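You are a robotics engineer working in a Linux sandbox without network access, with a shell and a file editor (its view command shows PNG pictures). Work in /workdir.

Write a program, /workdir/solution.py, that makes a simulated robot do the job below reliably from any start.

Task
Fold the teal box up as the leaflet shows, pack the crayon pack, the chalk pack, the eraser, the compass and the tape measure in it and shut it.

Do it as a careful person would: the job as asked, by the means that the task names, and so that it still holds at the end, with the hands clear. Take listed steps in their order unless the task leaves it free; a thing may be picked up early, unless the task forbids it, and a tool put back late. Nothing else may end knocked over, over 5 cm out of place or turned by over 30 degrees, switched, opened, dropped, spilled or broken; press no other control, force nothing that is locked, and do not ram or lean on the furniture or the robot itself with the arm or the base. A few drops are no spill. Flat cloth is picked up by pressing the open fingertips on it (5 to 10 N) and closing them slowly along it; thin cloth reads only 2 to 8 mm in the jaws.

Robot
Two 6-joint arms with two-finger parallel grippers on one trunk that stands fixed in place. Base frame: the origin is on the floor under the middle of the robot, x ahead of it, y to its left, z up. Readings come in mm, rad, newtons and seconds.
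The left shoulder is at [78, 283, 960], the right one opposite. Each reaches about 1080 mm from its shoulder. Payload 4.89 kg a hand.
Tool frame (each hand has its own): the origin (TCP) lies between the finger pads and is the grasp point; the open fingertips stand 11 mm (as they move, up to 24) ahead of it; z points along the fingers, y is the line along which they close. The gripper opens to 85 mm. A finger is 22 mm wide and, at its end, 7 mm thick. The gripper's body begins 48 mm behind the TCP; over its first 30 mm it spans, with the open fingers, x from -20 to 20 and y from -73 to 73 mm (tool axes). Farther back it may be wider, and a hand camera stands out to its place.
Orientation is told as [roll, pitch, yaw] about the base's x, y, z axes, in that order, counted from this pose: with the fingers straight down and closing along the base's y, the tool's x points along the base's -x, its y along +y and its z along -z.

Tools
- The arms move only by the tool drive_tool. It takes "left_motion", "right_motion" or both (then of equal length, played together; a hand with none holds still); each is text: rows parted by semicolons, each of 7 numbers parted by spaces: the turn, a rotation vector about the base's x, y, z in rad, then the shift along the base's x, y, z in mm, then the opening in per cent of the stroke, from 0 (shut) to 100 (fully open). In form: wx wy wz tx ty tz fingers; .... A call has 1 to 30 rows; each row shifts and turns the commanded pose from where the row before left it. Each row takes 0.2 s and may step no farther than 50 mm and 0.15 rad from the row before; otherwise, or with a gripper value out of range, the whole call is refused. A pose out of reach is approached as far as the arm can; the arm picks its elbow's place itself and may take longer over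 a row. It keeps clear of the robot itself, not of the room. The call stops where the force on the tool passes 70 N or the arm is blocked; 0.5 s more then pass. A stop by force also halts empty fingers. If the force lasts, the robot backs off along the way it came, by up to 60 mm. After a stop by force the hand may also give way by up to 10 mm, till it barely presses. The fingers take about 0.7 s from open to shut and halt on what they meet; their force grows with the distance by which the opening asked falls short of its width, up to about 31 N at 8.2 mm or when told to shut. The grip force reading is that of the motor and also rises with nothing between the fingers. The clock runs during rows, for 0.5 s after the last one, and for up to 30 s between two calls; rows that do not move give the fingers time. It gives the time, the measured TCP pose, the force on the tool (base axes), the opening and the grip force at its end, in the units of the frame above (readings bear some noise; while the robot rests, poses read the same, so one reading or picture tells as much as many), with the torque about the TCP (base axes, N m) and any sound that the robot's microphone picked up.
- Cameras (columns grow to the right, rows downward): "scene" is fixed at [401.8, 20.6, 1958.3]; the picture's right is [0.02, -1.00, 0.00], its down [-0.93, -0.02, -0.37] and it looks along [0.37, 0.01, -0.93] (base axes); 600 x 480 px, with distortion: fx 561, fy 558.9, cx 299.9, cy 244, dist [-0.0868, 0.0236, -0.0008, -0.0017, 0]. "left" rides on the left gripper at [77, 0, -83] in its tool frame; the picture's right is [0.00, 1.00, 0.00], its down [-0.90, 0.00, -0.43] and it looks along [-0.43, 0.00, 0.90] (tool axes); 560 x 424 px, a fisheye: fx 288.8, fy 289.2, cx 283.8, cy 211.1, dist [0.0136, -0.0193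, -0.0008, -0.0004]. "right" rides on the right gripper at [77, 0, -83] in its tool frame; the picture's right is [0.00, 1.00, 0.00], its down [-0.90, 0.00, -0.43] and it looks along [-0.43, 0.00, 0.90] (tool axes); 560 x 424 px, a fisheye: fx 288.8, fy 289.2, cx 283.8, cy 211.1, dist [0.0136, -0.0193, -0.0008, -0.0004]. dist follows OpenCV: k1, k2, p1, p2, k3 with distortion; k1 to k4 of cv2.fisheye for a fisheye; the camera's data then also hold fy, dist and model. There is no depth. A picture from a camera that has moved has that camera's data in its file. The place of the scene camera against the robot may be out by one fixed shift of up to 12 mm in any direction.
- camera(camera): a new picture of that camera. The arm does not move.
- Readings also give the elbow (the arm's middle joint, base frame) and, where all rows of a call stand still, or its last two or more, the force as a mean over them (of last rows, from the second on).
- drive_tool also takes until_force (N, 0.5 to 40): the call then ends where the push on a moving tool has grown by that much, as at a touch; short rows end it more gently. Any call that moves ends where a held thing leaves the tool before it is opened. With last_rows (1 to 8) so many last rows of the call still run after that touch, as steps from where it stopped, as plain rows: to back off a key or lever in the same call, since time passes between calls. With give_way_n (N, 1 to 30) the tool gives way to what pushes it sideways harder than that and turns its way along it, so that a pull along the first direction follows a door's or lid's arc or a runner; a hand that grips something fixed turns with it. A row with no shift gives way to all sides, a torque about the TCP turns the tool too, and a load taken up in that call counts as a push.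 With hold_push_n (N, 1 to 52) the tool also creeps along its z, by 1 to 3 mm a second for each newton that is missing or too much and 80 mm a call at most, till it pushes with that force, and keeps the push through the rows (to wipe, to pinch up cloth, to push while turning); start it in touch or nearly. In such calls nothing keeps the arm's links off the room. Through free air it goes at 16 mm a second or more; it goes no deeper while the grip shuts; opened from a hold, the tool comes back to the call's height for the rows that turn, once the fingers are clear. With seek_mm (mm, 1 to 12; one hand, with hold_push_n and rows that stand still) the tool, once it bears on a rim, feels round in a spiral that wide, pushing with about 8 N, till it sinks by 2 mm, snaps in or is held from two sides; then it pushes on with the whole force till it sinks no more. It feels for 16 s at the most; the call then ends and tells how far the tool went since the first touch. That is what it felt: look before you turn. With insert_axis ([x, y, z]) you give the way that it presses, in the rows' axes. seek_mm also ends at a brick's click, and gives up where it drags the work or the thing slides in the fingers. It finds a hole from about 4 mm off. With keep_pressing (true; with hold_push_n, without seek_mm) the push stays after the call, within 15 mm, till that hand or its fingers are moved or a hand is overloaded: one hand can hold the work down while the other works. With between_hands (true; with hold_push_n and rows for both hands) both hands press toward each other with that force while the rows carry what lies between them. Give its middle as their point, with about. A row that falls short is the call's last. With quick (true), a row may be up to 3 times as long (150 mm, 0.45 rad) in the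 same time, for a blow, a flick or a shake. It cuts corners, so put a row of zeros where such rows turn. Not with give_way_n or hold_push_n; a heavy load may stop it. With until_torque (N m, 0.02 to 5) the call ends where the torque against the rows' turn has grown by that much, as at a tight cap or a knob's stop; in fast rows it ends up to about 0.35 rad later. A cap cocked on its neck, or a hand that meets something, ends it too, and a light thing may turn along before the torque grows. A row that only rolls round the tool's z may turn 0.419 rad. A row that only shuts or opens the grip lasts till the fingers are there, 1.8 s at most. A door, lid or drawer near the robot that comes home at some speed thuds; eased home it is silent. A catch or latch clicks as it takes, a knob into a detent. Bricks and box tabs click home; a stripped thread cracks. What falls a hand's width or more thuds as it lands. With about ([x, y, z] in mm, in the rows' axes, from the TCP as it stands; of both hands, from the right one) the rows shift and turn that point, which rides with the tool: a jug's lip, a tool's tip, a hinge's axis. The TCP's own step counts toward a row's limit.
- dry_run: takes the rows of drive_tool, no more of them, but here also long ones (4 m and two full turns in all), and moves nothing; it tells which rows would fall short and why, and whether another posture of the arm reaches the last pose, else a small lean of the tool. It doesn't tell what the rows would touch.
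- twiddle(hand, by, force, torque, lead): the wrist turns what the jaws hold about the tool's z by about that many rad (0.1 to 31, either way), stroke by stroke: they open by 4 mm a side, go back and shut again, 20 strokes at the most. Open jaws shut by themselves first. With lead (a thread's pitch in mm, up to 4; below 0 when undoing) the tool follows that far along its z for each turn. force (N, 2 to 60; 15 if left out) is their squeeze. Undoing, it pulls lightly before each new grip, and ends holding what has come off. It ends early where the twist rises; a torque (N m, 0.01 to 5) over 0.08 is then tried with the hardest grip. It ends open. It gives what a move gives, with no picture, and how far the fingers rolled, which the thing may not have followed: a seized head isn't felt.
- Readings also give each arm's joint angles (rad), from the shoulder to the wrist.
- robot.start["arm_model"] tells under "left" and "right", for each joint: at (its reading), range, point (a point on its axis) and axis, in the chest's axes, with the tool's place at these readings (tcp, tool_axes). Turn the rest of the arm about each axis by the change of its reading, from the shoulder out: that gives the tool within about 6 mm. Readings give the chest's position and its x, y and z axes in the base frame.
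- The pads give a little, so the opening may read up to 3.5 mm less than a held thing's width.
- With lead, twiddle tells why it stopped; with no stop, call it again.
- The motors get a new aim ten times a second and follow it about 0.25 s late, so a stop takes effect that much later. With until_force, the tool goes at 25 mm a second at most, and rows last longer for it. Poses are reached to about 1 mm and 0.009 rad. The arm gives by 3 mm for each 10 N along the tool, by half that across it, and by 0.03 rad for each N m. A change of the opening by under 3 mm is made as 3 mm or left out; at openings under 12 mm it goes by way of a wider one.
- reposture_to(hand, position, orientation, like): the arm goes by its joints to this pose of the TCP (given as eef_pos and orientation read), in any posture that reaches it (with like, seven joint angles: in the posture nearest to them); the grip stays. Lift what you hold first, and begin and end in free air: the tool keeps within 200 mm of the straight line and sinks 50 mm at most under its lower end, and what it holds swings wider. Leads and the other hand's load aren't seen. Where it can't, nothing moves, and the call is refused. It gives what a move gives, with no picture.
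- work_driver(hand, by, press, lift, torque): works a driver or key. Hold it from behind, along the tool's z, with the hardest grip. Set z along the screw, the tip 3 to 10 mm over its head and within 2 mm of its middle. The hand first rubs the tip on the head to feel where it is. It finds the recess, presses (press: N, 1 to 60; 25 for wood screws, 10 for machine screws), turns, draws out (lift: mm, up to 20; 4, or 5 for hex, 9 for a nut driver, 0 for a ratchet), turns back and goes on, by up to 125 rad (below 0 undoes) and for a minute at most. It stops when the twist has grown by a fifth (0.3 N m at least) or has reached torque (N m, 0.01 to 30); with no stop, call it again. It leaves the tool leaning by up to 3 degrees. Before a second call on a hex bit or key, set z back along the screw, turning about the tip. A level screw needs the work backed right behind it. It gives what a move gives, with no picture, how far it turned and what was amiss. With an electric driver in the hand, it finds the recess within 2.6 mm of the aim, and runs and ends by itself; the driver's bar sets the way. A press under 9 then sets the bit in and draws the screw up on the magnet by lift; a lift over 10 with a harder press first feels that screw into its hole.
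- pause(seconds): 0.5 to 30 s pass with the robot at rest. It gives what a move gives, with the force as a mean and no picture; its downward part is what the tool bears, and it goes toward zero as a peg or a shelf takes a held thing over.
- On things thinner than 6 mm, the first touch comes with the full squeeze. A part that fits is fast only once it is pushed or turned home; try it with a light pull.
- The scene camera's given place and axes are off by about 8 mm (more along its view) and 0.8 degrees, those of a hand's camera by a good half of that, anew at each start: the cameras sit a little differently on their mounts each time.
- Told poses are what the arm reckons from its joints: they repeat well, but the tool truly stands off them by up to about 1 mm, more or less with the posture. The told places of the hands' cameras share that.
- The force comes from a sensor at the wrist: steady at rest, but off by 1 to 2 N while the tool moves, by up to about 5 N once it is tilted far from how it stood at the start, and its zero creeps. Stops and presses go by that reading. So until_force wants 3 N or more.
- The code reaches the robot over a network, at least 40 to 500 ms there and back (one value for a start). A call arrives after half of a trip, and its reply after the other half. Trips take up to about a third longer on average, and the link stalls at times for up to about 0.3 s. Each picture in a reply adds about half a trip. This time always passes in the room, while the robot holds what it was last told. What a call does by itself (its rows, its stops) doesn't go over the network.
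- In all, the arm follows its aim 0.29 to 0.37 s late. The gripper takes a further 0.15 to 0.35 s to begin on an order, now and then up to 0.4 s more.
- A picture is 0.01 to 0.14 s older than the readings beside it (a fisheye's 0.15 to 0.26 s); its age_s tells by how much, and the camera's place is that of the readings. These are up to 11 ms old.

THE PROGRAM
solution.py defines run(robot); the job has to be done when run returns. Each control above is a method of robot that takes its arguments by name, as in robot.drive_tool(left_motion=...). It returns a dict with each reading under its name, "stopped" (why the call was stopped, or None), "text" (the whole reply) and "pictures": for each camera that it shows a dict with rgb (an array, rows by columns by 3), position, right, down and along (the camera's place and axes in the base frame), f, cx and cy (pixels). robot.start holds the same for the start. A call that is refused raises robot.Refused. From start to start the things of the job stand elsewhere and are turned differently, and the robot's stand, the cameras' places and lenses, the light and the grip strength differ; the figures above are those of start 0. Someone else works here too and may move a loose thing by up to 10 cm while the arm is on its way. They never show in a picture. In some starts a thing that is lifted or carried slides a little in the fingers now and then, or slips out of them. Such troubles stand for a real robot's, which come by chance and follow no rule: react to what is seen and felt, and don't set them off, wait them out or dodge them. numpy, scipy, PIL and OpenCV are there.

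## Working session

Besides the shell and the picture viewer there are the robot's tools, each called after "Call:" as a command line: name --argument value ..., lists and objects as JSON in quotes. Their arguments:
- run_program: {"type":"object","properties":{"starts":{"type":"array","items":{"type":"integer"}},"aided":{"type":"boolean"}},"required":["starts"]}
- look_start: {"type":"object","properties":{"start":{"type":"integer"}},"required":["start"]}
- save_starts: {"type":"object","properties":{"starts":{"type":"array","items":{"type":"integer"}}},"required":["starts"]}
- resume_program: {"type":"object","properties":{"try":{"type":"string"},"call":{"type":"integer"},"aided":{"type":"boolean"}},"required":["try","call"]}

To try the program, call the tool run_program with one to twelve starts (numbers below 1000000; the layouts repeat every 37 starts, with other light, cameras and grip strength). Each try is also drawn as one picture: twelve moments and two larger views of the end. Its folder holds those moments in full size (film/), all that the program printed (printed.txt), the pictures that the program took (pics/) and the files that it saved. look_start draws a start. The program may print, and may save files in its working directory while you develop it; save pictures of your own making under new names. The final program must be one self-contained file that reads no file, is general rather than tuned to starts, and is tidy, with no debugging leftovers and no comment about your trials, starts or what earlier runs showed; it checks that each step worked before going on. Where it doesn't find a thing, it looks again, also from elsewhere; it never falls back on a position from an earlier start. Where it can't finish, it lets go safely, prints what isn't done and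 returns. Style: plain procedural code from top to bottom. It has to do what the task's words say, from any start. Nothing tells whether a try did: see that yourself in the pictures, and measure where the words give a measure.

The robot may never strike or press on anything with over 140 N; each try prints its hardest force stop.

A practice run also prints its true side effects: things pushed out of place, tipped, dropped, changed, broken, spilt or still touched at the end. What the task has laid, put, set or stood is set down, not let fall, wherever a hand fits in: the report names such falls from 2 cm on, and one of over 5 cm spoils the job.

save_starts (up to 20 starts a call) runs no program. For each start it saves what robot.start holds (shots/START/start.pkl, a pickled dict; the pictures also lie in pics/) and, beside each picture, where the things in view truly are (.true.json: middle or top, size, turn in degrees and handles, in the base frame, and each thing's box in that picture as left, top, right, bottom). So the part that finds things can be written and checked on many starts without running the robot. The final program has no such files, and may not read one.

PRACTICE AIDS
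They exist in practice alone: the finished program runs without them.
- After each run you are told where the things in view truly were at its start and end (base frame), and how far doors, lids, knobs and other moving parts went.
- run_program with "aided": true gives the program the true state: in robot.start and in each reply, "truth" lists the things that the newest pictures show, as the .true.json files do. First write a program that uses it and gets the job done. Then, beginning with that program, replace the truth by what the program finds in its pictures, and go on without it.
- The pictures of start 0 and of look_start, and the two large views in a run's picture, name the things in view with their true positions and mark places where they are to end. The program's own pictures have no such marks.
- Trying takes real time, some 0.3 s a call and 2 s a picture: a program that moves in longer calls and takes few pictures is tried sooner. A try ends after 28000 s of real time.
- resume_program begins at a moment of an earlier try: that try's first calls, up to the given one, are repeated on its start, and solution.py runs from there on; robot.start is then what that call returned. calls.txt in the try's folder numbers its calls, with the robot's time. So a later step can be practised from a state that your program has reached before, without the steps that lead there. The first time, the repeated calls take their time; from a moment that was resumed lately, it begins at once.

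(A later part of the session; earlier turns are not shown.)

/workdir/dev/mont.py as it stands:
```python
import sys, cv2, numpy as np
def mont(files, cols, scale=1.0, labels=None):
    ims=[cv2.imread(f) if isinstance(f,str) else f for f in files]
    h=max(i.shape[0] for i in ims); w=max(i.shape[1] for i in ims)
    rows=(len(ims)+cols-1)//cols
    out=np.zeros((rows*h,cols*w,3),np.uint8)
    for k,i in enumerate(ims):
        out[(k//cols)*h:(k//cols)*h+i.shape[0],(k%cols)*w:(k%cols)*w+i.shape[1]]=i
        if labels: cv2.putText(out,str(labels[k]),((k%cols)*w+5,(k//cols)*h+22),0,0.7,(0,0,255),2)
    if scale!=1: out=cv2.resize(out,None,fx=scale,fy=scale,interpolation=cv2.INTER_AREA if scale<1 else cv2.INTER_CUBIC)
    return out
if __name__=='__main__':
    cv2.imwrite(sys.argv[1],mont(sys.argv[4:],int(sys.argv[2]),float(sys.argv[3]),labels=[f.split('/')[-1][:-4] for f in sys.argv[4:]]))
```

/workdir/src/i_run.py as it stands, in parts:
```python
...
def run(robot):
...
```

Call:
run_program --starts '[101,102,103,106,107,113,108,110,111,112,114,118]'

```text
start 101: the program ran to its end; ended at 784 s after 385 calls; force stops 0; side effects: none; picture: runs/077_start101/film.png
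truly, at the start (base frame, mm): teal box middle [758.0, -26.0, 741.0], turned 5.0 degrees; crayon pack middle [735.0, 400.0, 749.0], turned 52.0 degrees; teal box inside top [758.0, -24.0, 743.0], turned 5.0 degrees; chalk pack middle [900.0, 449.0, 750.0], turned -164.0 degrees; eraser middle [778.0, -274.0, 748.0], turned 5.0 degrees; compass middle [910.0, -249.0, 748.0], turned -120.0 degrees; tape measure middle [811.0, -353.0, 749.0], turned 53.0 degrees; teal box lid flap middle [733.0, 261.0, 741.0], turned to 0.0 degrees (shut 90.0, open 0.0); teal box lid middle [741.0, 170.0, 741.0], turned to 0.0 degrees (shut 90.0, open 0.0); teal box left lid wing middle [626.0, 163.0, 741.0], turned to 0.0 degrees (shut 90.0, open 0.0); teal box inner wall middle [772.0, -180.0, 741.0], turned to -0.0 degrees (shut 90.0, open 0.0); teal box left front ear middle [642.0, -139.0, 741.0], turned to -0.0 degrees (shut 90.0, open 0.0); teal box wall top middle [770.0, -153.0, 741.0], turned to -0.0 degrees (shut 90.0, open 0.0); teal box right lid wing middle [855.0, 183.0, 741.0], turned to 0.0 degrees (shut 90.0, open 0.0); teal box front wall middle [767.0, -126.0, 741.0], turned to -0.0 degrees (shut 90.0, open 0.0); teal box back wall middle [749.0, 75.0, 741.0], turned to -0.0 degrees (shut 90.0, open 0.0)
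truly, at the end (base frame, mm): teal box middle [771.0, -34.0, 741.0], turned -1.0 degrees; crayon pack middle [732.0, 15.0, 752.0], turned -1.0 degrees; teal box inside top [771.0, -32.0, 743.0], turned -1.0 degrees; chalk pack middle [738.0, -45.0, 753.0], turned 179.0 degrees; eraser middle [757.0, -83.0, 751.0], turned -1.0 degrees; compass middle [813.0, 7.0, 751.0], turned -106.0 degrees; tape measure middle [825.0, -47.0, 752.0], turned 7.0 degrees
truly, parts that move: teal box lid flap turns from 90 (shut) to 0 (open) degrees: 0 at the start, 0 to 100.3 on the way, 85.4 at the end; teal box lid turns from 90 (shut) to 0 (open) degrees: 0 at the start, -0.4 to 93.5 on the way, 93.5 at the end; teal box left lid wing turns from 90 (shut) to 0 (open) degrees: 0 at the start, 0 to 160.3 on the way, 94.5 at the end; teal box inner wall turns from 90 (shut) to 0 (open) degrees: -0 at the start, -0 to 138.7 on the way, 87.5 at the end; teal box left front ear turns from 90 (shut) to 0 (open) degrees: -0 at the start, -47.4 to 152.2 on the way, 89.6 at the end; teal box wall top turns from 90 (shut) to 0 (open) degrees: -0 at the start, -0 to 95.1 on the way, 92.4 at the end; teal box right lid wing turns from 90 (shut) to 0 (open) degrees: 0 at the start, 0 to 162.3 on the way, 95.5 at the end; teal box front wall turns from 90 (shut) to 0 (open) degrees: -0 at the start, -0.1 to 90.7 on the way, 89.4 at the end
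The box is folded, packed and shut.

start 102: the program ran to its end; ended at 941 s after 389 calls; force stops 0; side effects: none; picture: runs/077_start102/film.png
truly, at the start (base frame, mm): teal box middle [788.0, -39.0, 741.0], turned 24.0 degrees; crayon pack middle [896.0, 328.0, 749.0], turned 113.0 degrees; teal box inside top [787.0, -38.0, 743.0], turned 24.0 degrees; chalk pack middle [791.0, 419.0, 750.0], turned 30.0 degrees; eraser middle [853.0, -353.0, 748.0], turned -103.0 degrees; compass middle [877.0, -279.0, 748.0], turned -85.0 degrees; tape measure middle [938.0, -413.0, 749.0], turned 49.0 degrees; teal box left front ear middle [714.0, -184.0, 741.0], turned to -0.0 degrees (shut 90.0, open 0.0); teal box left lid wing middle [602.0, 96.0, 741.0], turned to 0.0 degrees (shut 90.0, open 0.0); teal box lid flap middle [671.0, 224.0, 741.0], turned to 0.0 degrees (shut 90.0, open 0.0); teal box inner wall middle [850.0, -181.0, 741.0], turned to -0.0 degrees (shut 90.0, open 0.0); teal box lid middle [708.0, 140.0, 741.0], turned to -0.0 degrees (shut 90.0, open 0.0); teal box wall top middle [839.0, -156.0, 741.0], turned to -0.0 degrees (shut 90.0, open 0.0); teal box front wall middle [828.0, -131.0, 741.0], turned to -0.0 degrees (shut 90.0, open 0.0); teal box left back ear middle [632.0, 2.0, 741.0], turned to 0.0 degrees (shut 90.0, open 0.0); teal box left side middle [673.0, -90.0, 741.0], turned to 0.0 degrees (shut 90.0, open 0.0)
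truly, at the end (base frame, mm): teal box middle [779.0, -39.0, 741.0], turned 0.0 degrees; crayon pack middle [740.0, 9.0, 752.0], turned 180.0 degrees; teal box inside top [779.0, -37.0, 743.0], turned 0.0 degrees; chalk pack middle [745.0, -50.0, 753.0], turned 0.0 degrees; eraser middle [764.0, -87.0, 751.0], turned 0.0 degrees; compass middle [821.0, 3.0, 751.0], turned -70.0 degrees; tape measure middle [833.0, -52.0, 752.0], turned 4.0 degrees
truly, parts that move: teal box left front ear turns from 90 (shut) to 0 (open) degrees: -0 at the start, -32.6 to 149.7 on the way, 89.6 at the end; teal box left lid wing turns from 90 (shut) to 0 (open) degrees: 0 at the start, 0 to 162 on the way, 95.5 at the end; teal box lid flap turns from 90 (shut) to 0 (open) degrees: 0 at the start, 0 to 100.5 on the way, 86.2 at the end; teal box inner wall turns from 90 (shut) to 0 (open) degrees: -0 at the start, -0 to 137.5 on the way, 87.3 at the end; teal box lid turns from 90 (shut) to 0 (open) degrees: -0 at the start, -0.3 to 93 on the way, 93 at the end; teal box wall top turns from 90 (shut) to 0 (open) degrees: -0 at the start, -0 to 95 on the way, 92.3 at the end; teal box front wall turns from 90 (shut) to 0 (open) degrees: -0 at the start, -0.2 to 90.6 on the way, 89.4 at the end; teal box left back ear turns from 90 (shut) to 0 (open) degrees: 0 at the start, -32.6 to 148 on the way, 89.4 at the end
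The box is folded, packed and shut.

start 103: the program ran to its end; ended at 842 s after 387 calls; force stops 0; side effects: none; picture: runs/077_start103/film.png
truly, at the start (base frame, mm): teal box middle [806.0, -138.0, 741.0], turned 6.0 degrees; crayon pack middle [784.0, 389.0, 749.0], turned -61.0 degrees; teal box inside top [805.0, -136.0, 743.0], turned 6.0 degrees; chalk pack middle [909.0, 292.0, 750.0], turned 63.0 degrees; eraser middle [809.0, -374.0, 748.0], turned -94.0 degrees; compass middle [887.0, -400.0, 748.0], turned -93.0 degrees; tape measure middle [727.0, -428.0, 749.0], turned 79.0 degrees; teal box left lid wing middle [671.0, 49.0, 741.0], turned to 0.0 degrees (shut 90.0, open 0.0); teal box left front ear middle [691.0, -252.0, 741.0], turned to -0.0 degrees (shut 90.0, open 0.0); teal box lid flap middle [777.0, 148.0, 741.0], turned to 0.0 degrees (shut 90.0, open 0.0); teal box lid middle [786.0, 58.0, 741.0], turned to 0.0 degrees (shut 90.0, open 0.0); teal box left side middle [681.0, -150.0, 741.0], turned to 0.0 degrees (shut 90.0, open 0.0); teal box left back ear middle [671.0, -50.0, 741.0], turned to 0.0 degrees (shut 90.0, open 0.0); teal box inner wall middle [821.0, -292.0, 741.0], turned to -0.0 degrees (shut 90.0, open 0.0); teal box wall top middle [818.0, -265.0, 741.0], turned to -0.0 degrees (shut 90.0, open 0.0); teal box back wall middle [796.0, -37.0, 741.0], turned to -0.0 degrees (shut 90.0, open 0.0)
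truly, at the end (base frame, mm): teal box middle [783.0, -59.0, 741.0], turned 1.0 degrees; crayon pack middle [744.0, -12.0, 752.0], turned 2.0 degrees; teal box inside top [783.0, -57.0, 743.0], turned 1.0 degrees; chalk pack middle [750.0, -72.0, 753.0], turned 1.0 degrees; eraser middle [768.0, -108.0, 751.0], turned 0.0 degrees; compass middle [824.0, -16.0, 751.0], turned -62.0 degrees; tape measure middle [835.0, -71.0, 752.0], turned 34.0 degrees
truly, parts that move: teal box left lid wing turns from 90 (shut) to 0 (open) degrees: 0 at the start, 0 to 160.8 on the way, 94.7 at the end; teal box left front ear turns from 90 (shut) to 0 (open) degrees: -0 at the start, -46.2 to 150.8 on the way, 89.6 at the end; teal box lid flap turns from 90 (shut) to 0 (open) degrees: 0 at the start, 0 to 101.5 on the way, 86 at the end; teal box lid turns from 90 (shut) to 0 (open) degrees: 0 at the start, -0.4 to 93.2 on the way, 93.2 at the end; teal box left side turns from 90 (shut) to 0 (open) degrees: 0 at the start, 0 to 151 on the way, 90.1 at the end; teal box left back ear turns from 90 (shut) to 0 (open) degrees: 0 at the start, -46.1 to 148.8 on the way, 89.4 at the end; teal box inner wall turns from 90 (shut) to 0 (open) degrees: -0 at the start, -0 to 138.8 on the way, 87.4 at the end; teal box wall top turns from 90 (shut) to 0 (open) degrees: -0 at the start, -0 to 95 on the way, 92.1 at the end
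The box is folded, packed and shut.

start 106: the program ran to its end; ended at 791 s after 387 calls; force stops 0; side effects: none; picture: runs/077_start106/film.png
truly, at the start (base frame, mm): teal box middle [764.0, -13.0, 741.0], turned 16.0 degrees; crayon pack middle [831.0, 465.0, 749.0], turned 16.0 degrees; teal box inside top [763.0, -11.0, 743.0], turned 16.0 degrees; chalk pack middle [846.0, 338.0, 750.0], turned -95.0 degrees; eraser middle [698.0, -296.0, 748.0], turned -54.0 degrees; compass middle [713.0, -415.0, 748.0], turned 151.0 degrees; tape measure middle [888.0, -377.0, 749.0], turned -127.0 degrees; teal box left lid wing middle [597.0, 146.0, 741.0], turned to 0.0 degrees (shut 90.0, open 0.0); teal box lid flap middle [683.0, 263.0, 741.0], turned to 0.0 degrees (shut 90.0, open 0.0); teal box left front ear middle [672.0, -147.0, 741.0], turned to -0.0 degrees (shut 90.0, open 0.0); teal box lid middle [709.0, 175.0, 741.0], turned to 0.0 degrees (shut 90.0, open 0.0); teal box left back ear middle [615.0, 48.0, 741.0], turned to 0.0 degrees (shut 90.0, open 0.0); teal box inner wall middle [807.0, -162.0, 741.0], turned to -0.0 degrees (shut 90.0, open 0.0); teal box wall top middle [799.0, -136.0, 741.0], turned to -0.0 degrees (shut 90.0, open 0.0); teal box back wall middle [736.0, 84.0, 741.0], turned to -0.0 degrees (shut 90.0, open 0.0); teal box left side middle [643.0, -48.0, 741.0], turned to 0.0 degrees (shut 90.0, open 0.0)
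truly, at the end (base frame, mm): teal box middle [775.0, -39.0, 741.0], turned 0.0 degrees; crayon pack middle [738.0, 9.0, 752.0], turned 0.0 degrees; teal box inside top [775.0, -38.0, 743.0], turned 0.0 degrees; chalk pack middle [742.0, -51.0, 753.0], turned 0.0 degrees; eraser middle [759.0, -87.0, 751.0], turned -1.0 degrees; compass middle [817.0, 3.0, 751.0], turned -179.0 degrees; tape measure middle [824.0, -52.0, 752.0], turned -173.0 degrees
truly, parts that move: teal box left lid wing turns from 90 (shut) to 0 (open) degrees: 0 at the start, 0 to 162 on the way, 95.5 at the end; teal box lid flap turns from 90 (shut) to 0 (open) degrees: 0 at the start, 0 to 104.2 on the way, 86.2 at the end; teal box left front ear turns from 90 (shut) to 0 (open) degrees: -0 at the start, -39.9 to 150.3 on the way, 89.6 at the end; teal box lid turns from 90 (shut) to 0 (open) degrees: 0 at the start, -0.4 to 93.1 on the way, 93.1 at the end; teal box left back ear turns from 90 (shut) to 0 (open) degrees: 0 at the start, -39.9 to 149.6 on the way, 89.4 at the end; teal box inner wall turns from 90 (shut) to 0 (open) degrees: -0 at the start, -0 to 139.4 on the way, 87.3 at the end; teal box wall top turns from 90 (shut) to 0 (open) degrees: -0 at the start, -0 to 94.2 on the way, 92.1 at the end; teal box back wall turns from 90 (shut) to 0 (open) degrees: -0 at the start, -0.4 to 90.5 on the way, 87.4 at the end
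The box is folded, packed and shut.

start 107: the program ran to its end; ended at 833 s after 382 calls; force stops 0; side effects: none; picture: runs/077_start107/film.png
truly, at the start (base frame, mm): teal box middle [750.0, 15.0, 741.0], turned 18.0 degrees; crayon pack middle [889.0, 405.0, 749.0], turned -164.0 degrees; teal box inside top [750.0, 17.0, 743.0], turned 18.0 degrees; chalk pack middle [709.0, 407.0, 750.0], turned -179.0 degrees; eraser middle [713.0, -405.0, 748.0], turned -89.0 degrees; compass middle [872.0, -387.0, 748.0], turned 49.0 degrees; tape measure middle [903.0, -222.0, 749.0], turned 115.0 degrees; teal box left front ear middle [663.0, -121.0, 741.0], turned to -0.0 degrees (shut 90.0, open 0.0); teal box lid flap middle [660.0, 288.0, 741.0], turned to 0.0 degrees (shut 90.0, open 0.0); teal box lid middle [689.0, 202.0, 741.0], turned to -0.0 degrees (shut 90.0, open 0.0); teal box left lid wing middle [578.0, 168.0, 741.0], turned to 0.0 degrees (shut 90.0, open 0.0); teal box left side middle [631.0, -24.0, 741.0], turned to 0.0 degrees (shut 90.0, open 0.0); teal box back wall middle [719.0, 111.0, 741.0], turned to -0.0 degrees (shut 90.0, open 0.0); teal box right lid wing middle [797.0, 241.0, 741.0], turned to 0.0 degrees (shut 90.0, open 0.0); teal box inner wall middle [799.0, -132.0, 741.0], turned to -0.0 degrees (shut 90.0, open 0.0); teal box wall top middle [790.0, -106.0, 741.0], turned to -0.0 degrees (shut 90.0, open 0.0)
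truly, at the end (base frame, mm): teal box middle [762.0, -35.0, 741.0], turned -1.0 degrees; crayon pack middle [723.0, 11.0, 752.0], turned 179.0 degrees; teal box inside top [762.0, -33.0, 743.0], turned -1.0 degrees; chalk pack middle [728.0, -48.0, 753.0], turned 179.0 degrees; eraser middle [745.0, -82.0, 751.0], turned -1.0 degrees; compass middle [802.0, 8.0, 751.0], turned 78.0 degrees; tape measure middle [811.0, -47.0, 752.0], turned 56.0 degrees
truly, parts that move: teal box left front ear turns from 90 (shut) to 0 (open) degrees: -0 at the start, -34.7 to 151.2 on the way, 89.6 at the end; teal box lid flap turns from 90 (shut) to 0 (open) degrees: 0 at the start, 0 to 111.7 on the way, 86.1 at the end; teal box lid turns from 90 (shut) to 0 (open) degrees: -0 at the start, -0.3 to 93.4 on the way, 93.4 at the end; teal box left lid wing turns from 90 (shut) to 0 (open) degrees: 0 at the start, 0 to 157.7 on the way, 93.2 at the end; teal box left side turns from 90 (shut) to 0 (open) degrees: 0 at the start, 0 to 148.2 on the way, 89.5 at the end; teal box back wall turns from 90 (shut) to 0 (open) degrees: -0 at the start, -0.9 to 90.5 on the way, 87.4 at the end; teal box right lid wing turns from 90 (shut) to 0 (open) degrees: 0 at the start, 0 to 165 on the way, 97.3 at the end; teal box inner wall turns from 90 (shut) to 0 (open) degrees: -0 at the start, -0 to 138.7 on the way, 88.4 at the end
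The box is folded, packed and shut.

start 113: the program ran to its end; ended at 852 s after 411 calls; force stops 0; side effects: none; picture: runs/077_start113/film.png
truly, at the start (base frame, mm): teal box middle [796.0, -122.0, 741.0], turned -6.0 degrees; crayon pack middle [852.0, 254.0, 749.0], turned 144.0 degrees; teal box inside top [796.0, -120.0, 743.0], turned -6.0 degrees; chalk pack middle [758.0, 390.0, 750.0], turned 110.0 degrees; eraser middle [770.0, -340.0, 748.0], turned -81.0 degrees; compass middle [643.0, -378.0, 748.0], turned -165.0 degrees; tape measure middle [839.0, -396.0, 749.0], turned -157.0 degrees; teal box left lid wing middle [703.0, 89.0, 741.0], turned to 0.0 degrees (shut 90.0, open 0.0); teal box left back ear middle [682.0, -8.0, 741.0], turned to 0.0 degrees (shut 90.0, open 0.0); teal box left side middle [671.0, -108.0, 741.0], turned to 0.0 degrees (shut 90.0, open 0.0); teal box inner wall middle [779.0, -276.0, 741.0], turned to -0.0 degrees (shut 90.0, open 0.0); teal box left front ear middle [660.0, -210.0, 741.0], turned to -0.0 degrees (shut 90.0, open 0.0); teal box wall top middle [782.0, -249.0, 741.0], turned to -0.0 degrees (shut 90.0, open 0.0); teal box lid middle [818.0, 73.0, 741.0], turned to 0.0 degrees (shut 90.0, open 0.0); teal box front wall middle [785.0, -222.0, 741.0], turned to -0.0 degrees (shut 90.0, open 0.0); teal box back wall middle [807.0, -22.0, 741.0], turned to -0.0 degrees (shut 90.0, open 0.0)
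truly, at the end (base frame, mm): teal box middle [762.0, -93.0, 741.0], turned 0.0 degrees; crayon pack middle [722.0, -44.0, 752.0], turned -180.0 degrees; teal box inside top [762.0, -91.0, 743.0], turned 0.0 degrees; chalk pack middle [728.0, -104.0, 753.0], turned 180.0 degrees; eraser middle [748.0, -140.0, 751.0], turned 0.0 degrees; compass middle [803.0, -50.0, 751.0], turned -135.0 degrees; tape measure middle [811.0, -103.0, 752.0], turned 158.0 degrees; teal box left front ear middle [689.0, -166.0, 765.0], turned to 89.6 degrees (shut 90.0, open 0.0)
truly, parts that move: teal box left lid wing turns from 90 (shut) to 0 (open) degrees: 0 at the start, 0 to 158 on the way, 93.2 at the end; teal box left back ear turns from 90 (shut) to 0 (open) degrees: 0 at the start, -45.3 to 149.9 on the way, 89.4 at the end; teal box left side turns from 90 (shut) to 0 (open) degrees: 0 at the start, 0 to 150.8 on the way, 90.1 at the end; teal box inner wall turns from 90 (shut) to 0 (open) degrees: -0 at the start, -0 to 138.8 on the way, 86.6 at the end; teal box left front ear turns from 90 (shut) to 0 (open) degrees: -0 at the start, -45.3 to 152 on the way, 89.6 at the end; teal box wall top turns from 90 (shut) to 0 (open) degrees: -0 at the start, -0 to 95 on the way, 92.7 at the end; teal box lid turns from 90 (shut) to 0 (open) degrees: 0 at the start, -0.4 to 93.1 on the way, 93.1 at the end; teal box front wall turns from 90 (shut) to 0 (open) degrees: -0 at the start, -0.2 to 90.6 on the way, 89.4 at the end
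The box is folded, packed and shut.

start 108: the program ran to its end; ended at 793 s after 400 calls; force stops 0; side effects: none; picture: runs/077_start108/film.png
truly, at the start (base frame, mm): teal box middle [789.0, 53.0, 741.0], turned 1.0 degrees; crayon pack middle [704.0, 432.0, 749.0], turned 15.0 degrees; teal box inside top [789.0, 55.0, 743.0], turned 1.0 degrees; chalk pack middle [886.0, 434.0, 750.0], turned 56.0 degrees; eraser middle [806.0, -380.0, 748.0], turned -15.0 degrees; compass middle [887.0, -211.0, 748.0], turned 173.0 degrees; tape measure middle [717.0, -248.0, 749.0], turned 113.0 degrees; teal box lid flap middle [783.0, 340.0, 741.0], turned to 0.0 degrees (shut 90.0, open 0.0); teal box left lid wing middle [670.0, 250.0, 741.0], turned to 0.0 degrees (shut 90.0, open 0.0); teal box lid middle [785.0, 249.0, 741.0], turned to 0.0 degrees (shut 90.0, open 0.0); teal box left back ear middle [662.0, 150.0, 741.0], turned to 0.0 degrees (shut 90.0, open 0.0); teal box back wall middle [787.0, 154.0, 741.0], turned to -0.0 degrees (shut 90.0, open 0.0); teal box right lid wing middle [900.0, 255.0, 741.0], turned to 0.0 degrees (shut 90.0, open 0.0); teal box left front ear middle [666.0, -52.0, 741.0], turned to -0.0 degrees (shut 90.0, open 0.0); teal box right back ear middle [912.0, 156.0, 741.0], turned to 0.0 degrees (shut 90.0, open 0.0); teal box left side middle [664.0, 50.0, 741.0], turned to 0.0 degrees (shut 90.0, open 0.0)
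truly, at the end (base frame, mm): teal box middle [781.0, 0.0, 741.0], turned 0.0 degrees; crayon pack middle [821.0, 46.0, 752.0], turned 0.0 degrees; teal box inside top [781.0, 1.0, 743.0], turned 0.0 degrees; chalk pack middle [814.0, -12.0, 753.0], turned 0.0 degrees; eraser middle [796.0, -48.0, 751.0], turned 0.0 degrees; compass middle [739.0, 40.0, 751.0], turned 125.0 degrees; tape measure middle [729.0, -14.0, 752.0], turned 144.0 degrees
truly, parts that move: teal box lid flap turns from 90 (shut) to 0 (open) degrees: 0 at the start, 0 to 102.5 on the way, 86.3 at the end; teal box left lid wing turns from 90 (shut) to 0 (open) degrees: 0 at the start, 0 to 160.4 on the way, 94.5 at the end; teal box lid turns from 90 (shut) to 0 (open) degrees: 0 at the start, -0.4 to 93.2 on the way, 93.2 at the end; teal box left back ear turns from 90 (shut) to 0 (open) degrees: 0 at the start, -42.3 to 148.7 on the way, 89.4 at the end; teal box back wall turns from 90 (shut) to 0 (open) degrees: -0 at the start, -0.2 to 90.5 on the way, 87.4 at the end; teal box right lid wing turns from 90 (shut) to 0 (open) degrees: 0 at the start, 0 to 160.1 on the way, 94.3 at the end; teal box left front ear turns from 90 (shut) to 0 (open) degrees: -0 at the start, -42.3 to 150.4 on the way, 89.6 at the end; teal box right back ear turns from 90 (shut) to 0 (open) degrees: 0 at the start, -33.1 to 149.1 on the way, 89.4 at the end
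The box is folded, packed and shut.

start 110: the program ran to its end; ended at 919 s after 414 calls; force stops 0; side effects: none; picture: runs/077_start110/film.png
truly, at the start (base frame, mm): teal box middle [750.0, -34.0, 741.0], turned 6.0 degrees; crayon pack middle [824.0, 366.0, 749.0], turned -163.0 degrees; teal box inside top [750.0, -33.0, 743.0], turned 6.0 degrees; chalk pack middle [692.0, 357.0, 750.0], turned -59.0 degrees; eraser middle [649.0, -292.0, 748.0], turned -113.0 degrees; compass middle [766.0, -292.0, 748.0], turned -160.0 degrees; tape measure middle [891.0, -235.0, 749.0], turned 22.0 degrees; teal box lid middle [731.0, 161.0, 741.0], turned to 0.0 degrees (shut 90.0, open 0.0); teal box lid flap middle [723.0, 252.0, 741.0], turned to 0.0 degrees (shut 90.0, open 0.0); teal box left lid wing middle [616.0, 153.0, 741.0], turned to 0.0 degrees (shut 90.0, open 0.0); teal box back wall middle [741.0, 66.0, 741.0], turned to -0.0 degrees (shut 90.0, open 0.0); teal box left back ear middle [616.0, 53.0, 741.0], turned to 0.0 degrees (shut 90.0, open 0.0); teal box left front ear middle [635.0, -149.0, 741.0], turned to -0.0 degrees (shut 90.0, open 0.0); teal box right lid wing middle [846.0, 175.0, 741.0], turned to 0.0 degrees (shut 90.0, open 0.0); teal box inner wall middle [765.0, -189.0, 741.0], turned to -0.0 degrees (shut 90.0, open 0.0); teal box right back ear middle [866.0, 77.0, 741.0], turned to 0.0 degrees (shut 90.0, open 0.0)
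truly, at the end (base frame, mm): teal box middle [763.0, -39.0, 741.0], turned 0.0 degrees; crayon pack middle [724.0, 8.0, 752.0], turned -179.0 degrees; teal box inside top [763.0, -37.0, 743.0], turned 0.0 degrees; chalk pack middle [728.0, -51.0, 753.0], turned 0.0 degrees; eraser middle [748.0, -87.0, 751.0], turned 0.0 degrees; compass middle [804.0, 4.0, 751.0], turned -145.0 degrees; tape measure middle [816.0, -53.0, 752.0], turned -43.0 degrees
truly, parts that move: teal box lid turns from 90 (shut) to 0 (open) degrees: 0 at the start, -0.4 to 92.9 on the way, 92.9 at the end; teal box lid flap turns from 90 (shut) to 0 (open) degrees: 0 at the start, 0 to 106.8 on the way, 86.5 at the end; teal box left lid wing turns from 90 (shut) to 0 (open) degrees: 0 at the start, 0 to 161.1 on the way, 95.1 at the end; teal box back wall turns from 90 (shut) to 0 (open) degrees: -0 at the start, -0.7 to 90.5 on the way, 87.4 at the end; teal box left back ear turns from 90 (shut) to 0 (open) degrees: 0 at the start, -41.7 to 150.6 on the way, 89.4 at the end; teal box left front ear turns from 90 (shut) to 0 (open) degrees: -0 at the start, -41.7 to 152.9 on the way, 89.6 at the end; teal box right lid wing turns from 90 (shut) to 0 (open) degrees: 0 at the start, 0 to 162.3 on the way, 95.8 at the end; teal box inner wall turns from 90 (shut) to 0 (open) degrees: -0 at the start, -0 to 139.4 on the way, 87 at the end
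The box is folded, packed and shut.

start 111: the program ran to its end; ended at 839 s after 391 calls; force stops 0; side effects: none; picture: runs/077_start111/film.png
truly, at the start (base frame, mm): teal box middle [842.0, 27.0, 741.0], turned 31.0 degrees; crayon pack middle [929.0, 495.0, 749.0], turned 7.0 degrees; teal box inside top [841.0, 29.0, 743.0], turned 31.0 degrees; chalk pack middle [896.0, 356.0, 750.0], turned 9.0 degrees; eraser middle [905.0, -220.0, 748.0], turned -157.0 degrees; compass middle [943.0, -292.0, 748.0], turned 55.0 degrees; tape measure middle [814.0, -341.0, 749.0], turned 179.0 degrees; teal box left lid wing middle [641.0, 139.0, 741.0], turned to 0.0 degrees (shut 90.0, open 0.0); teal box lid flap middle [695.0, 274.0, 741.0], turned to 0.0 degrees (shut 90.0, open 0.0); teal box lid middle [741.0, 196.0, 741.0], turned to -0.0 degrees (shut 90.0, open 0.0); teal box left front ear middle [787.0, -125.0, 741.0], turned to -0.0 degrees (shut 90.0, open 0.0); teal box left back ear middle [683.0, 49.0, 741.0], turned to 0.0 degrees (shut 90.0, open 0.0); teal box back wall middle [790.0, 114.0, 741.0], turned to -0.0 degrees (shut 90.0, open 0.0); teal box right lid wing middle [839.0, 258.0, 741.0], turned to 0.0 degrees (shut 90.0, open 0.0); teal box left side middle [734.0, -37.0, 741.0], turned to 0.0 degrees (shut 90.0, open 0.0); teal box right back ear middle [898.0, 178.0, 741.0], turned to 0.0 degrees (shut 90.0, open 0.0)
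truly, at the end (base frame, mm): teal box middle [782.0, -25.0, 741.0], turned -1.0 degrees; crayon pack middle [743.0, 22.0, 752.0], turned -1.0 degrees; teal box inside top [782.0, -23.0, 743.0], turned -1.0 degrees; chalk pack middle [749.0, -36.0, 753.0], turned -1.0 degrees; eraser middle [766.0, -71.0, 751.0], turned -1.0 degrees; compass middle [825.0, 18.0, 751.0], turned 69.0 degrees; tape measure middle [832.0, -37.0, 752.0], turned 133.0 degrees
truly, parts that move: teal box left lid wing turns from 90 (shut) to 0 (open) degrees: 0 at the start, -4.6 to 160.1 on the way, 94.4 at the end; teal box lid flap turns from 90 (shut) to 0 (open) degrees: 0 at the start, 0 to 112.4 on the way, 86.2 at the end; teal box lid turns from 90 (shut) to 0 (open) degrees: -0 at the start, -0.4 to 93.3 on the way, 93.3 at the end; teal box left front ear turns from 90 (shut) to 0 (open) degrees: -0 at the start, -39.8 to 152.1 on the way, 89.6 at the end; teal box left back ear turns from 90 (shut) to 0 (open) degrees: 0 at the start, -39.7 to 149.1 on the way, 89.4 at the end; teal box back wall turns from 90 (shut) to 0 (open) degrees: -0 at the start, -0.6 to 90.5 on the way, 87.4 at the end; teal box right lid wing turns from 90 (shut) to 0 (open) degrees: 0 at the start, 0 to 161.2 on the way, 95.1 at the end; teal box left side turns from 90 (shut) to 0 (open) degrees: 0 at the start, -2.4 to 149.4 on the way, 89.7 at the end
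The box is folded, packed and shut.

start 112: the program ran to its end; ended at 785 s after 390 calls; force stops 0; side effects: none; picture: runs/077_start112/film.png
truly, at the start (base frame, mm): teal box middle [757.0, 161.0, 741.0], turned 167.0 degrees; crayon pack middle [825.0, 525.0, 749.0], turned -99.0 degrees; teal box inside top [756.0, 159.0, 743.0], turned 167.0 degrees; chalk pack middle [751.0, 432.0, 750.0], turned 9.0 degrees; eraser middle [909.0, -176.0, 748.0], turned -11.0 degrees; compass middle [835.0, -229.0, 748.0], turned -98.0 degrees; tape measure middle [680.0, -302.0, 749.0], turned -136.0 degrees; teal box right front ear middle [658.0, 290.0, 741.0], turned to -0.0 degrees (shut 90.0, open 0.0); teal box right side middle [634.0, 190.0, 741.0], turned to 0.0 degrees (shut 90.0, open 0.0); teal box wall top middle [786.0, 286.0, 741.0], turned to -0.0 degrees (shut 90.0, open 0.0); teal box front wall middle [780.0, 259.0, 741.0], turned to -0.0 degrees (shut 90.0, open 0.0); teal box right back ear middle [611.0, 92.0, 741.0], turned to 0.0 degrees (shut 90.0, open 0.0); teal box inner wall middle [792.0, 312.0, 741.0], turned to 0.0 degrees (shut 90.0, open 0.0); teal box back wall middle [733.0, 63.0, 741.0], turned to -0.0 degrees (shut 90.0, open 0.0); teal box right lid wing middle [598.0, -6.0, 741.0], turned to 0.0 degrees (shut 90.0, open 0.0)
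truly, at the end (base frame, mm): teal box middle [769.0, 125.0, 741.0], turned 180.0 degrees; teal box inside top [769.0, 123.0, 743.0], turned 180.0 degrees
truly, parts that move: teal box right front ear turns from 90 (shut) to 0 (open) degrees: -0 at the start, -47 to 150.9 on the way, 89.6 at the end; teal box right side turns from 90 (shut) to 0 (open) degrees: 0 at the start, 0 to 151.3 on the way, 89.6 at the end; teal box wall top turns from 90 (shut) to 0 (open) degrees: -0 at the start, -0 to 93.2 on the way, 91.3 at the end; teal box front wall turns from 90 (shut) to 0 (open) degrees: -0 at the start, -0.2 to 90.7 on the way, 89.4 at the end; teal box right back ear turns from 90 (shut) to 0 (open) degrees: 0 at the start, -47 to 148.2 on the way, 89.4 at the end; teal box inner wall turns from 90 (shut) to 0 (open) degrees: 0 at the start, 0 to 140.6 on the way, 88 at the end; teal box back wall turns from 90 (shut) to 0 (open) degrees: -0 at the start, -0.6 to 90.5 on the way, 87.4 at the end; teal box right lid wing turns from 90 (shut) to 0 (open) degrees: 0 at the start, 0 to 158.1 on the way, 93.2 at the end
The box is folded, packed and shut.

start 114: the program ran to its end; ended at 930 s after 384 calls; force stops 0; side effects: none; picture: runs/077_start114/film.png
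truly, at the start (base frame, mm): teal box middle [812.0, -67.0, 741.0], turned 0.0 degrees; crayon pack middle [844.0, 332.0, 749.0], turned 158.0 degrees; teal box inside top [812.0, -66.0, 743.0], turned 0.0 degrees; chalk pack middle [738.0, 352.0, 750.0], turned -94.0 degrees; eraser middle [911.0, -321.0, 748.0], turned -29.0 degrees; compass middle [814.0, -328.0, 748.0], turned 69.0 degrees; tape measure middle [950.0, -482.0, 749.0], turned -7.0 degrees; teal box left front ear middle [686.0, -169.0, 741.0], turned to -0.0 degrees (shut 90.0, open 0.0); teal box inner wall middle [811.0, -223.0, 741.0], turned to -0.0 degrees (shut 90.0, open 0.0); teal box left lid wing middle [698.0, 132.0, 741.0], turned to 0.0 degrees (shut 90.0, open 0.0); teal box wall top middle [811.0, -196.0, 741.0], turned to -0.0 degrees (shut 90.0, open 0.0); teal box left back ear middle [687.0, 33.0, 741.0], turned to 0.0 degrees (shut 90.0, open 0.0); teal box front wall middle [811.0, -168.0, 741.0], turned to -0.0 degrees (shut 90.0, open 0.0); teal box left side middle [686.0, -67.0, 741.0], turned to 0.0 degrees (shut 90.0, open 0.0); teal box lid middle [813.0, 129.0, 741.0], turned to 0.0 degrees (shut 90.0, open 0.0); teal box back wall middle [812.0, 33.0, 741.0], turned to -0.0 degrees (shut 90.0, open 0.0)
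truly, at the end (base frame, mm): teal box middle [784.0, -55.0, 741.0], turned 0.0 degrees; crayon pack middle [744.0, -8.0, 752.0], turned -180.0 degrees; teal box inside top [784.0, -53.0, 743.0], turned 0.0 degrees; chalk pack middle [750.0, -68.0, 753.0], turned 0.0 degrees; eraser middle [769.0, -103.0, 751.0], turned 0.0 degrees; compass middle [825.0, -14.0, 751.0], turned 99.0 degrees; tape measure middle [836.0, -70.0, 752.0], turned -52.0 degrees
truly, parts that move: teal box left front ear turns from 90 (shut) to 0 (open) degrees: -0 at the start, -43.3 to 151.5 on the way, 89.6 at the end; teal box inner wall turns from 90 (shut) to 0 (open) degrees: -0 at the start, -0 to 137.9 on the way, 87.3 at the end; teal box left lid wing turns from 90 (shut) to 0 (open) degrees: 0 at the start, 0 to 160.1 on the way, 94.4 at the end; teal box wall top turns from 90 (shut) to 0 (open) degrees: -0 at the start, -0 to 95 on the way, 92.1 at the end; teal box left back ear turns from 90 (shut) to 0 (open) degrees: 0 at the start, -43.3 to 150.7 on the way, 89.4 at the end; teal box front wall turns from 90 (shut) to 0 (open) degrees: -0 at the start, -0.2 to 90.7 on the way, 89.4 at the end; teal box left side turns from 90 (shut) to 0 (open) degrees: 0 at the start, 0 to 150.3 on the way, 90.1 at the end; teal box lid turns from 90 (shut) to 0 (open) degrees: 0 at the start, -0.4 to 93 on the way, 93 at the end
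The box is folded, packed and shut.

start 118: the program ran to its end; ended at 968 s after 398 calls; force stops 0; side effects: none; picture: runs/077_start118/film.png
truly, at the start (base frame, mm): teal box middle [772.0, 40.0, 741.0], turned -3.0 degrees; crayon pack middle [912.0, 476.0, 749.0], turned -78.0 degrees; teal box inside top [772.0, 41.0, 743.0], turned -3.0 degrees; chalk pack middle [690.0, 422.0, 750.0], turned -120.0 degrees; eraser middle [763.0, -205.0, 748.0], turned 77.0 degrees; compass middle [911.0, -245.0, 748.0], turned -165.0 degrees; tape measure middle [791.0, -348.0, 749.0], turned -116.0 degrees; teal box left lid wing middle [669.0, 246.0, 741.0], turned to 0.0 degrees (shut 90.0, open 0.0); teal box left front ear middle [641.0, -55.0, 741.0], turned to -0.0 degrees (shut 90.0, open 0.0); teal box inner wall middle [763.0, -115.0, 741.0], turned to -0.0 degrees (shut 90.0, open 0.0); teal box wall top middle [764.0, -88.0, 741.0], turned to -0.0 degrees (shut 90.0, open 0.0); teal box left back ear middle [653.0, 147.0, 741.0], turned to 0.0 degrees (shut 90.0, open 0.0); teal box front wall middle [766.0, -61.0, 741.0], turned to -0.0 degrees (shut 90.0, open 0.0); teal box lid flap middle [790.0, 326.0, 741.0], turned to 0.0 degrees (shut 90.0, open 0.0); teal box lid middle [784.0, 236.0, 741.0], turned to 0.0 degrees (shut 90.0, open 0.0); teal box left side middle [647.0, 47.0, 741.0], turned to 0.0 degrees (shut 90.0, open 0.0)
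truly, at the end (base frame, mm): teal box middle [780.0, 41.0, 741.0], turned 2.0 degrees; crayon pack middle [816.0, 90.0, 752.0], turned 2.0 degrees; teal box inside top [780.0, 42.0, 743.0], turned 2.0 degrees; chalk pack middle [813.0, 30.0, 753.0], turned -178.0 degrees; eraser middle [795.0, -8.0, 751.0], turned -178.0 degrees; compass middle [736.0, 82.0, 751.0], turned 152.0 degrees; tape measure middle [729.0, 24.0, 752.0], turned -70.0 degrees
truly, parts that move: teal box left lid wing turns from 90 (shut) to 0 (open) degrees: 0 at the start, 0 to 161.4 on the way, 95.3 at the end; teal box left front ear turns from 90 (shut) to 0 (open) degrees: -0 at the start, -41.2 to 150.7 on the way, 89.6 at the end; teal box inner wall turns from 90 (shut) to 0 (open) degrees: -0 at the start, -0 to 139.5 on the way, 86.7 at the end; teal box wall top turns from 90 (shut) to 0 (open) degrees: -0 at the start, -0 to 95 on the way, 92.6 at the end; teal box left back ear turns from 90 (shut) to 0 (open) degrees: 0 at the start, -41.2 to 148.5 on the way, 89.4 at the end; teal box front wall turns from 90 (shut) to 0 (open) degrees: -0 at the start, -0.2 to 90.7 on the way, 89.4 at the end; teal box lid flap turns from 90 (shut) to 0 (open) degrees: 0 at the start, 0 to 106.1 on the way, 86.5 at the end; teal box lid turns from 90 (shut) to 0 (open) degrees: 0 at the start, -0.4 to 93 on the way, 93 at the end
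The box is folded, packed and shut.
```

```bash
cd /workdir && cmp solution.py /tmp/solution_076.py && echo same && for d in runs/076_* runs/077_*; do n=$(ls $d/pics/*.png | wc -l); s=$(ls $d/pics/*scene.png | wc -l); echo "$(basename $d) pics $n scene $s $(wc -l < $d/printed.txt)"; done; python dev/mont.py v/m112.png 3 0.8 $(ls runs/077_start112/pics/*.png | tail -6)
```

```text
same
076_start100 pics 58 scene 2 1
076_start109 pics 59 scene 2 1
076_start116 pics 59 scene 2 1
076_start121 pics 65 scene 3 1
076_start76 pics 59 scene 2 1
076_start92 pics 61 scene 2 1
076_start93 pics 64 scene 3 1
076_start94 pics 59 scene 2 1
076_start95 pics 59 scene 2 1
076_start97 pics 64 scene 3 1
076_start98 pics 59 scene 2 1
076_start99 pics 59 scene 2 1
077_start101 pics 59 scene 2 1
077_start102 pics 59 scene 2 1
077_start103 pics 59 scene 2 1
077_start106 pics 59 scene 2 1
077_start107 pics 59 scene 2 1
077_start108 pics 64 scene 3 1
077_start110 pics 67 scene 2 1
077_start111 pics 60 scene 2 1
077_start112 pics 60 scene 2 1
077_start113 pics 67 scene 3 1
077_start114 pics 59 scene 2 1
077_start118 pics 60 scene 2 1
```

View /workdir/v/m112.png

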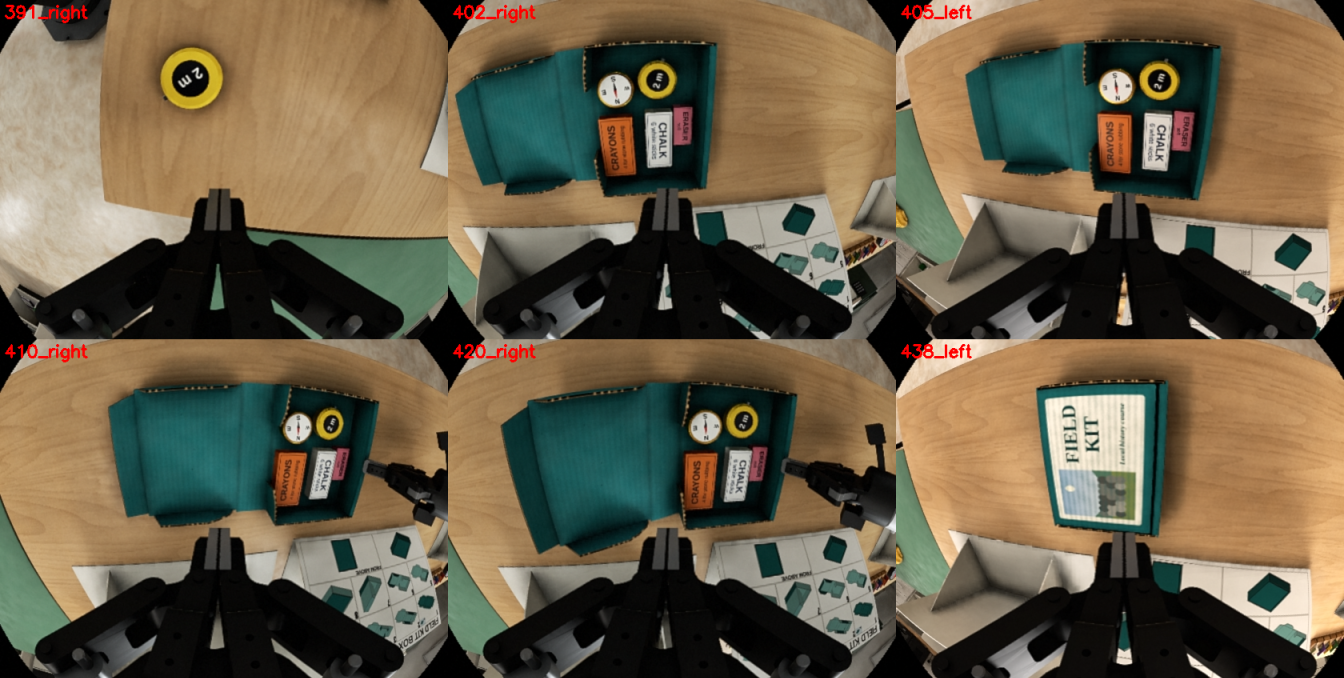

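```bash
cd /workdir && python dev/mont.py v/m110.png 7 0.4 $(ls runs/077_start110/pics/*.png | tail -36 | head -33); python - <<'EOF'
import glob,subprocess
fs=[]
for d in ['076_start121','076_start93','076_start97','077_start108','077_start113']:
    p=sorted(glob.glob(f'/workdir/runs/{d}/pics/*.png')); i=[k for k,f in enumerate(p) if 'scene' in f][-1]
    fs+=[p[i-3],p[i-1],p[i],p[i+1],p[i+2],p[i+4]]
subprocess.run(['python','dev/mont.py','v/mre.png','6','0.42',*fs])
EOF
```

```text
(no output)
```

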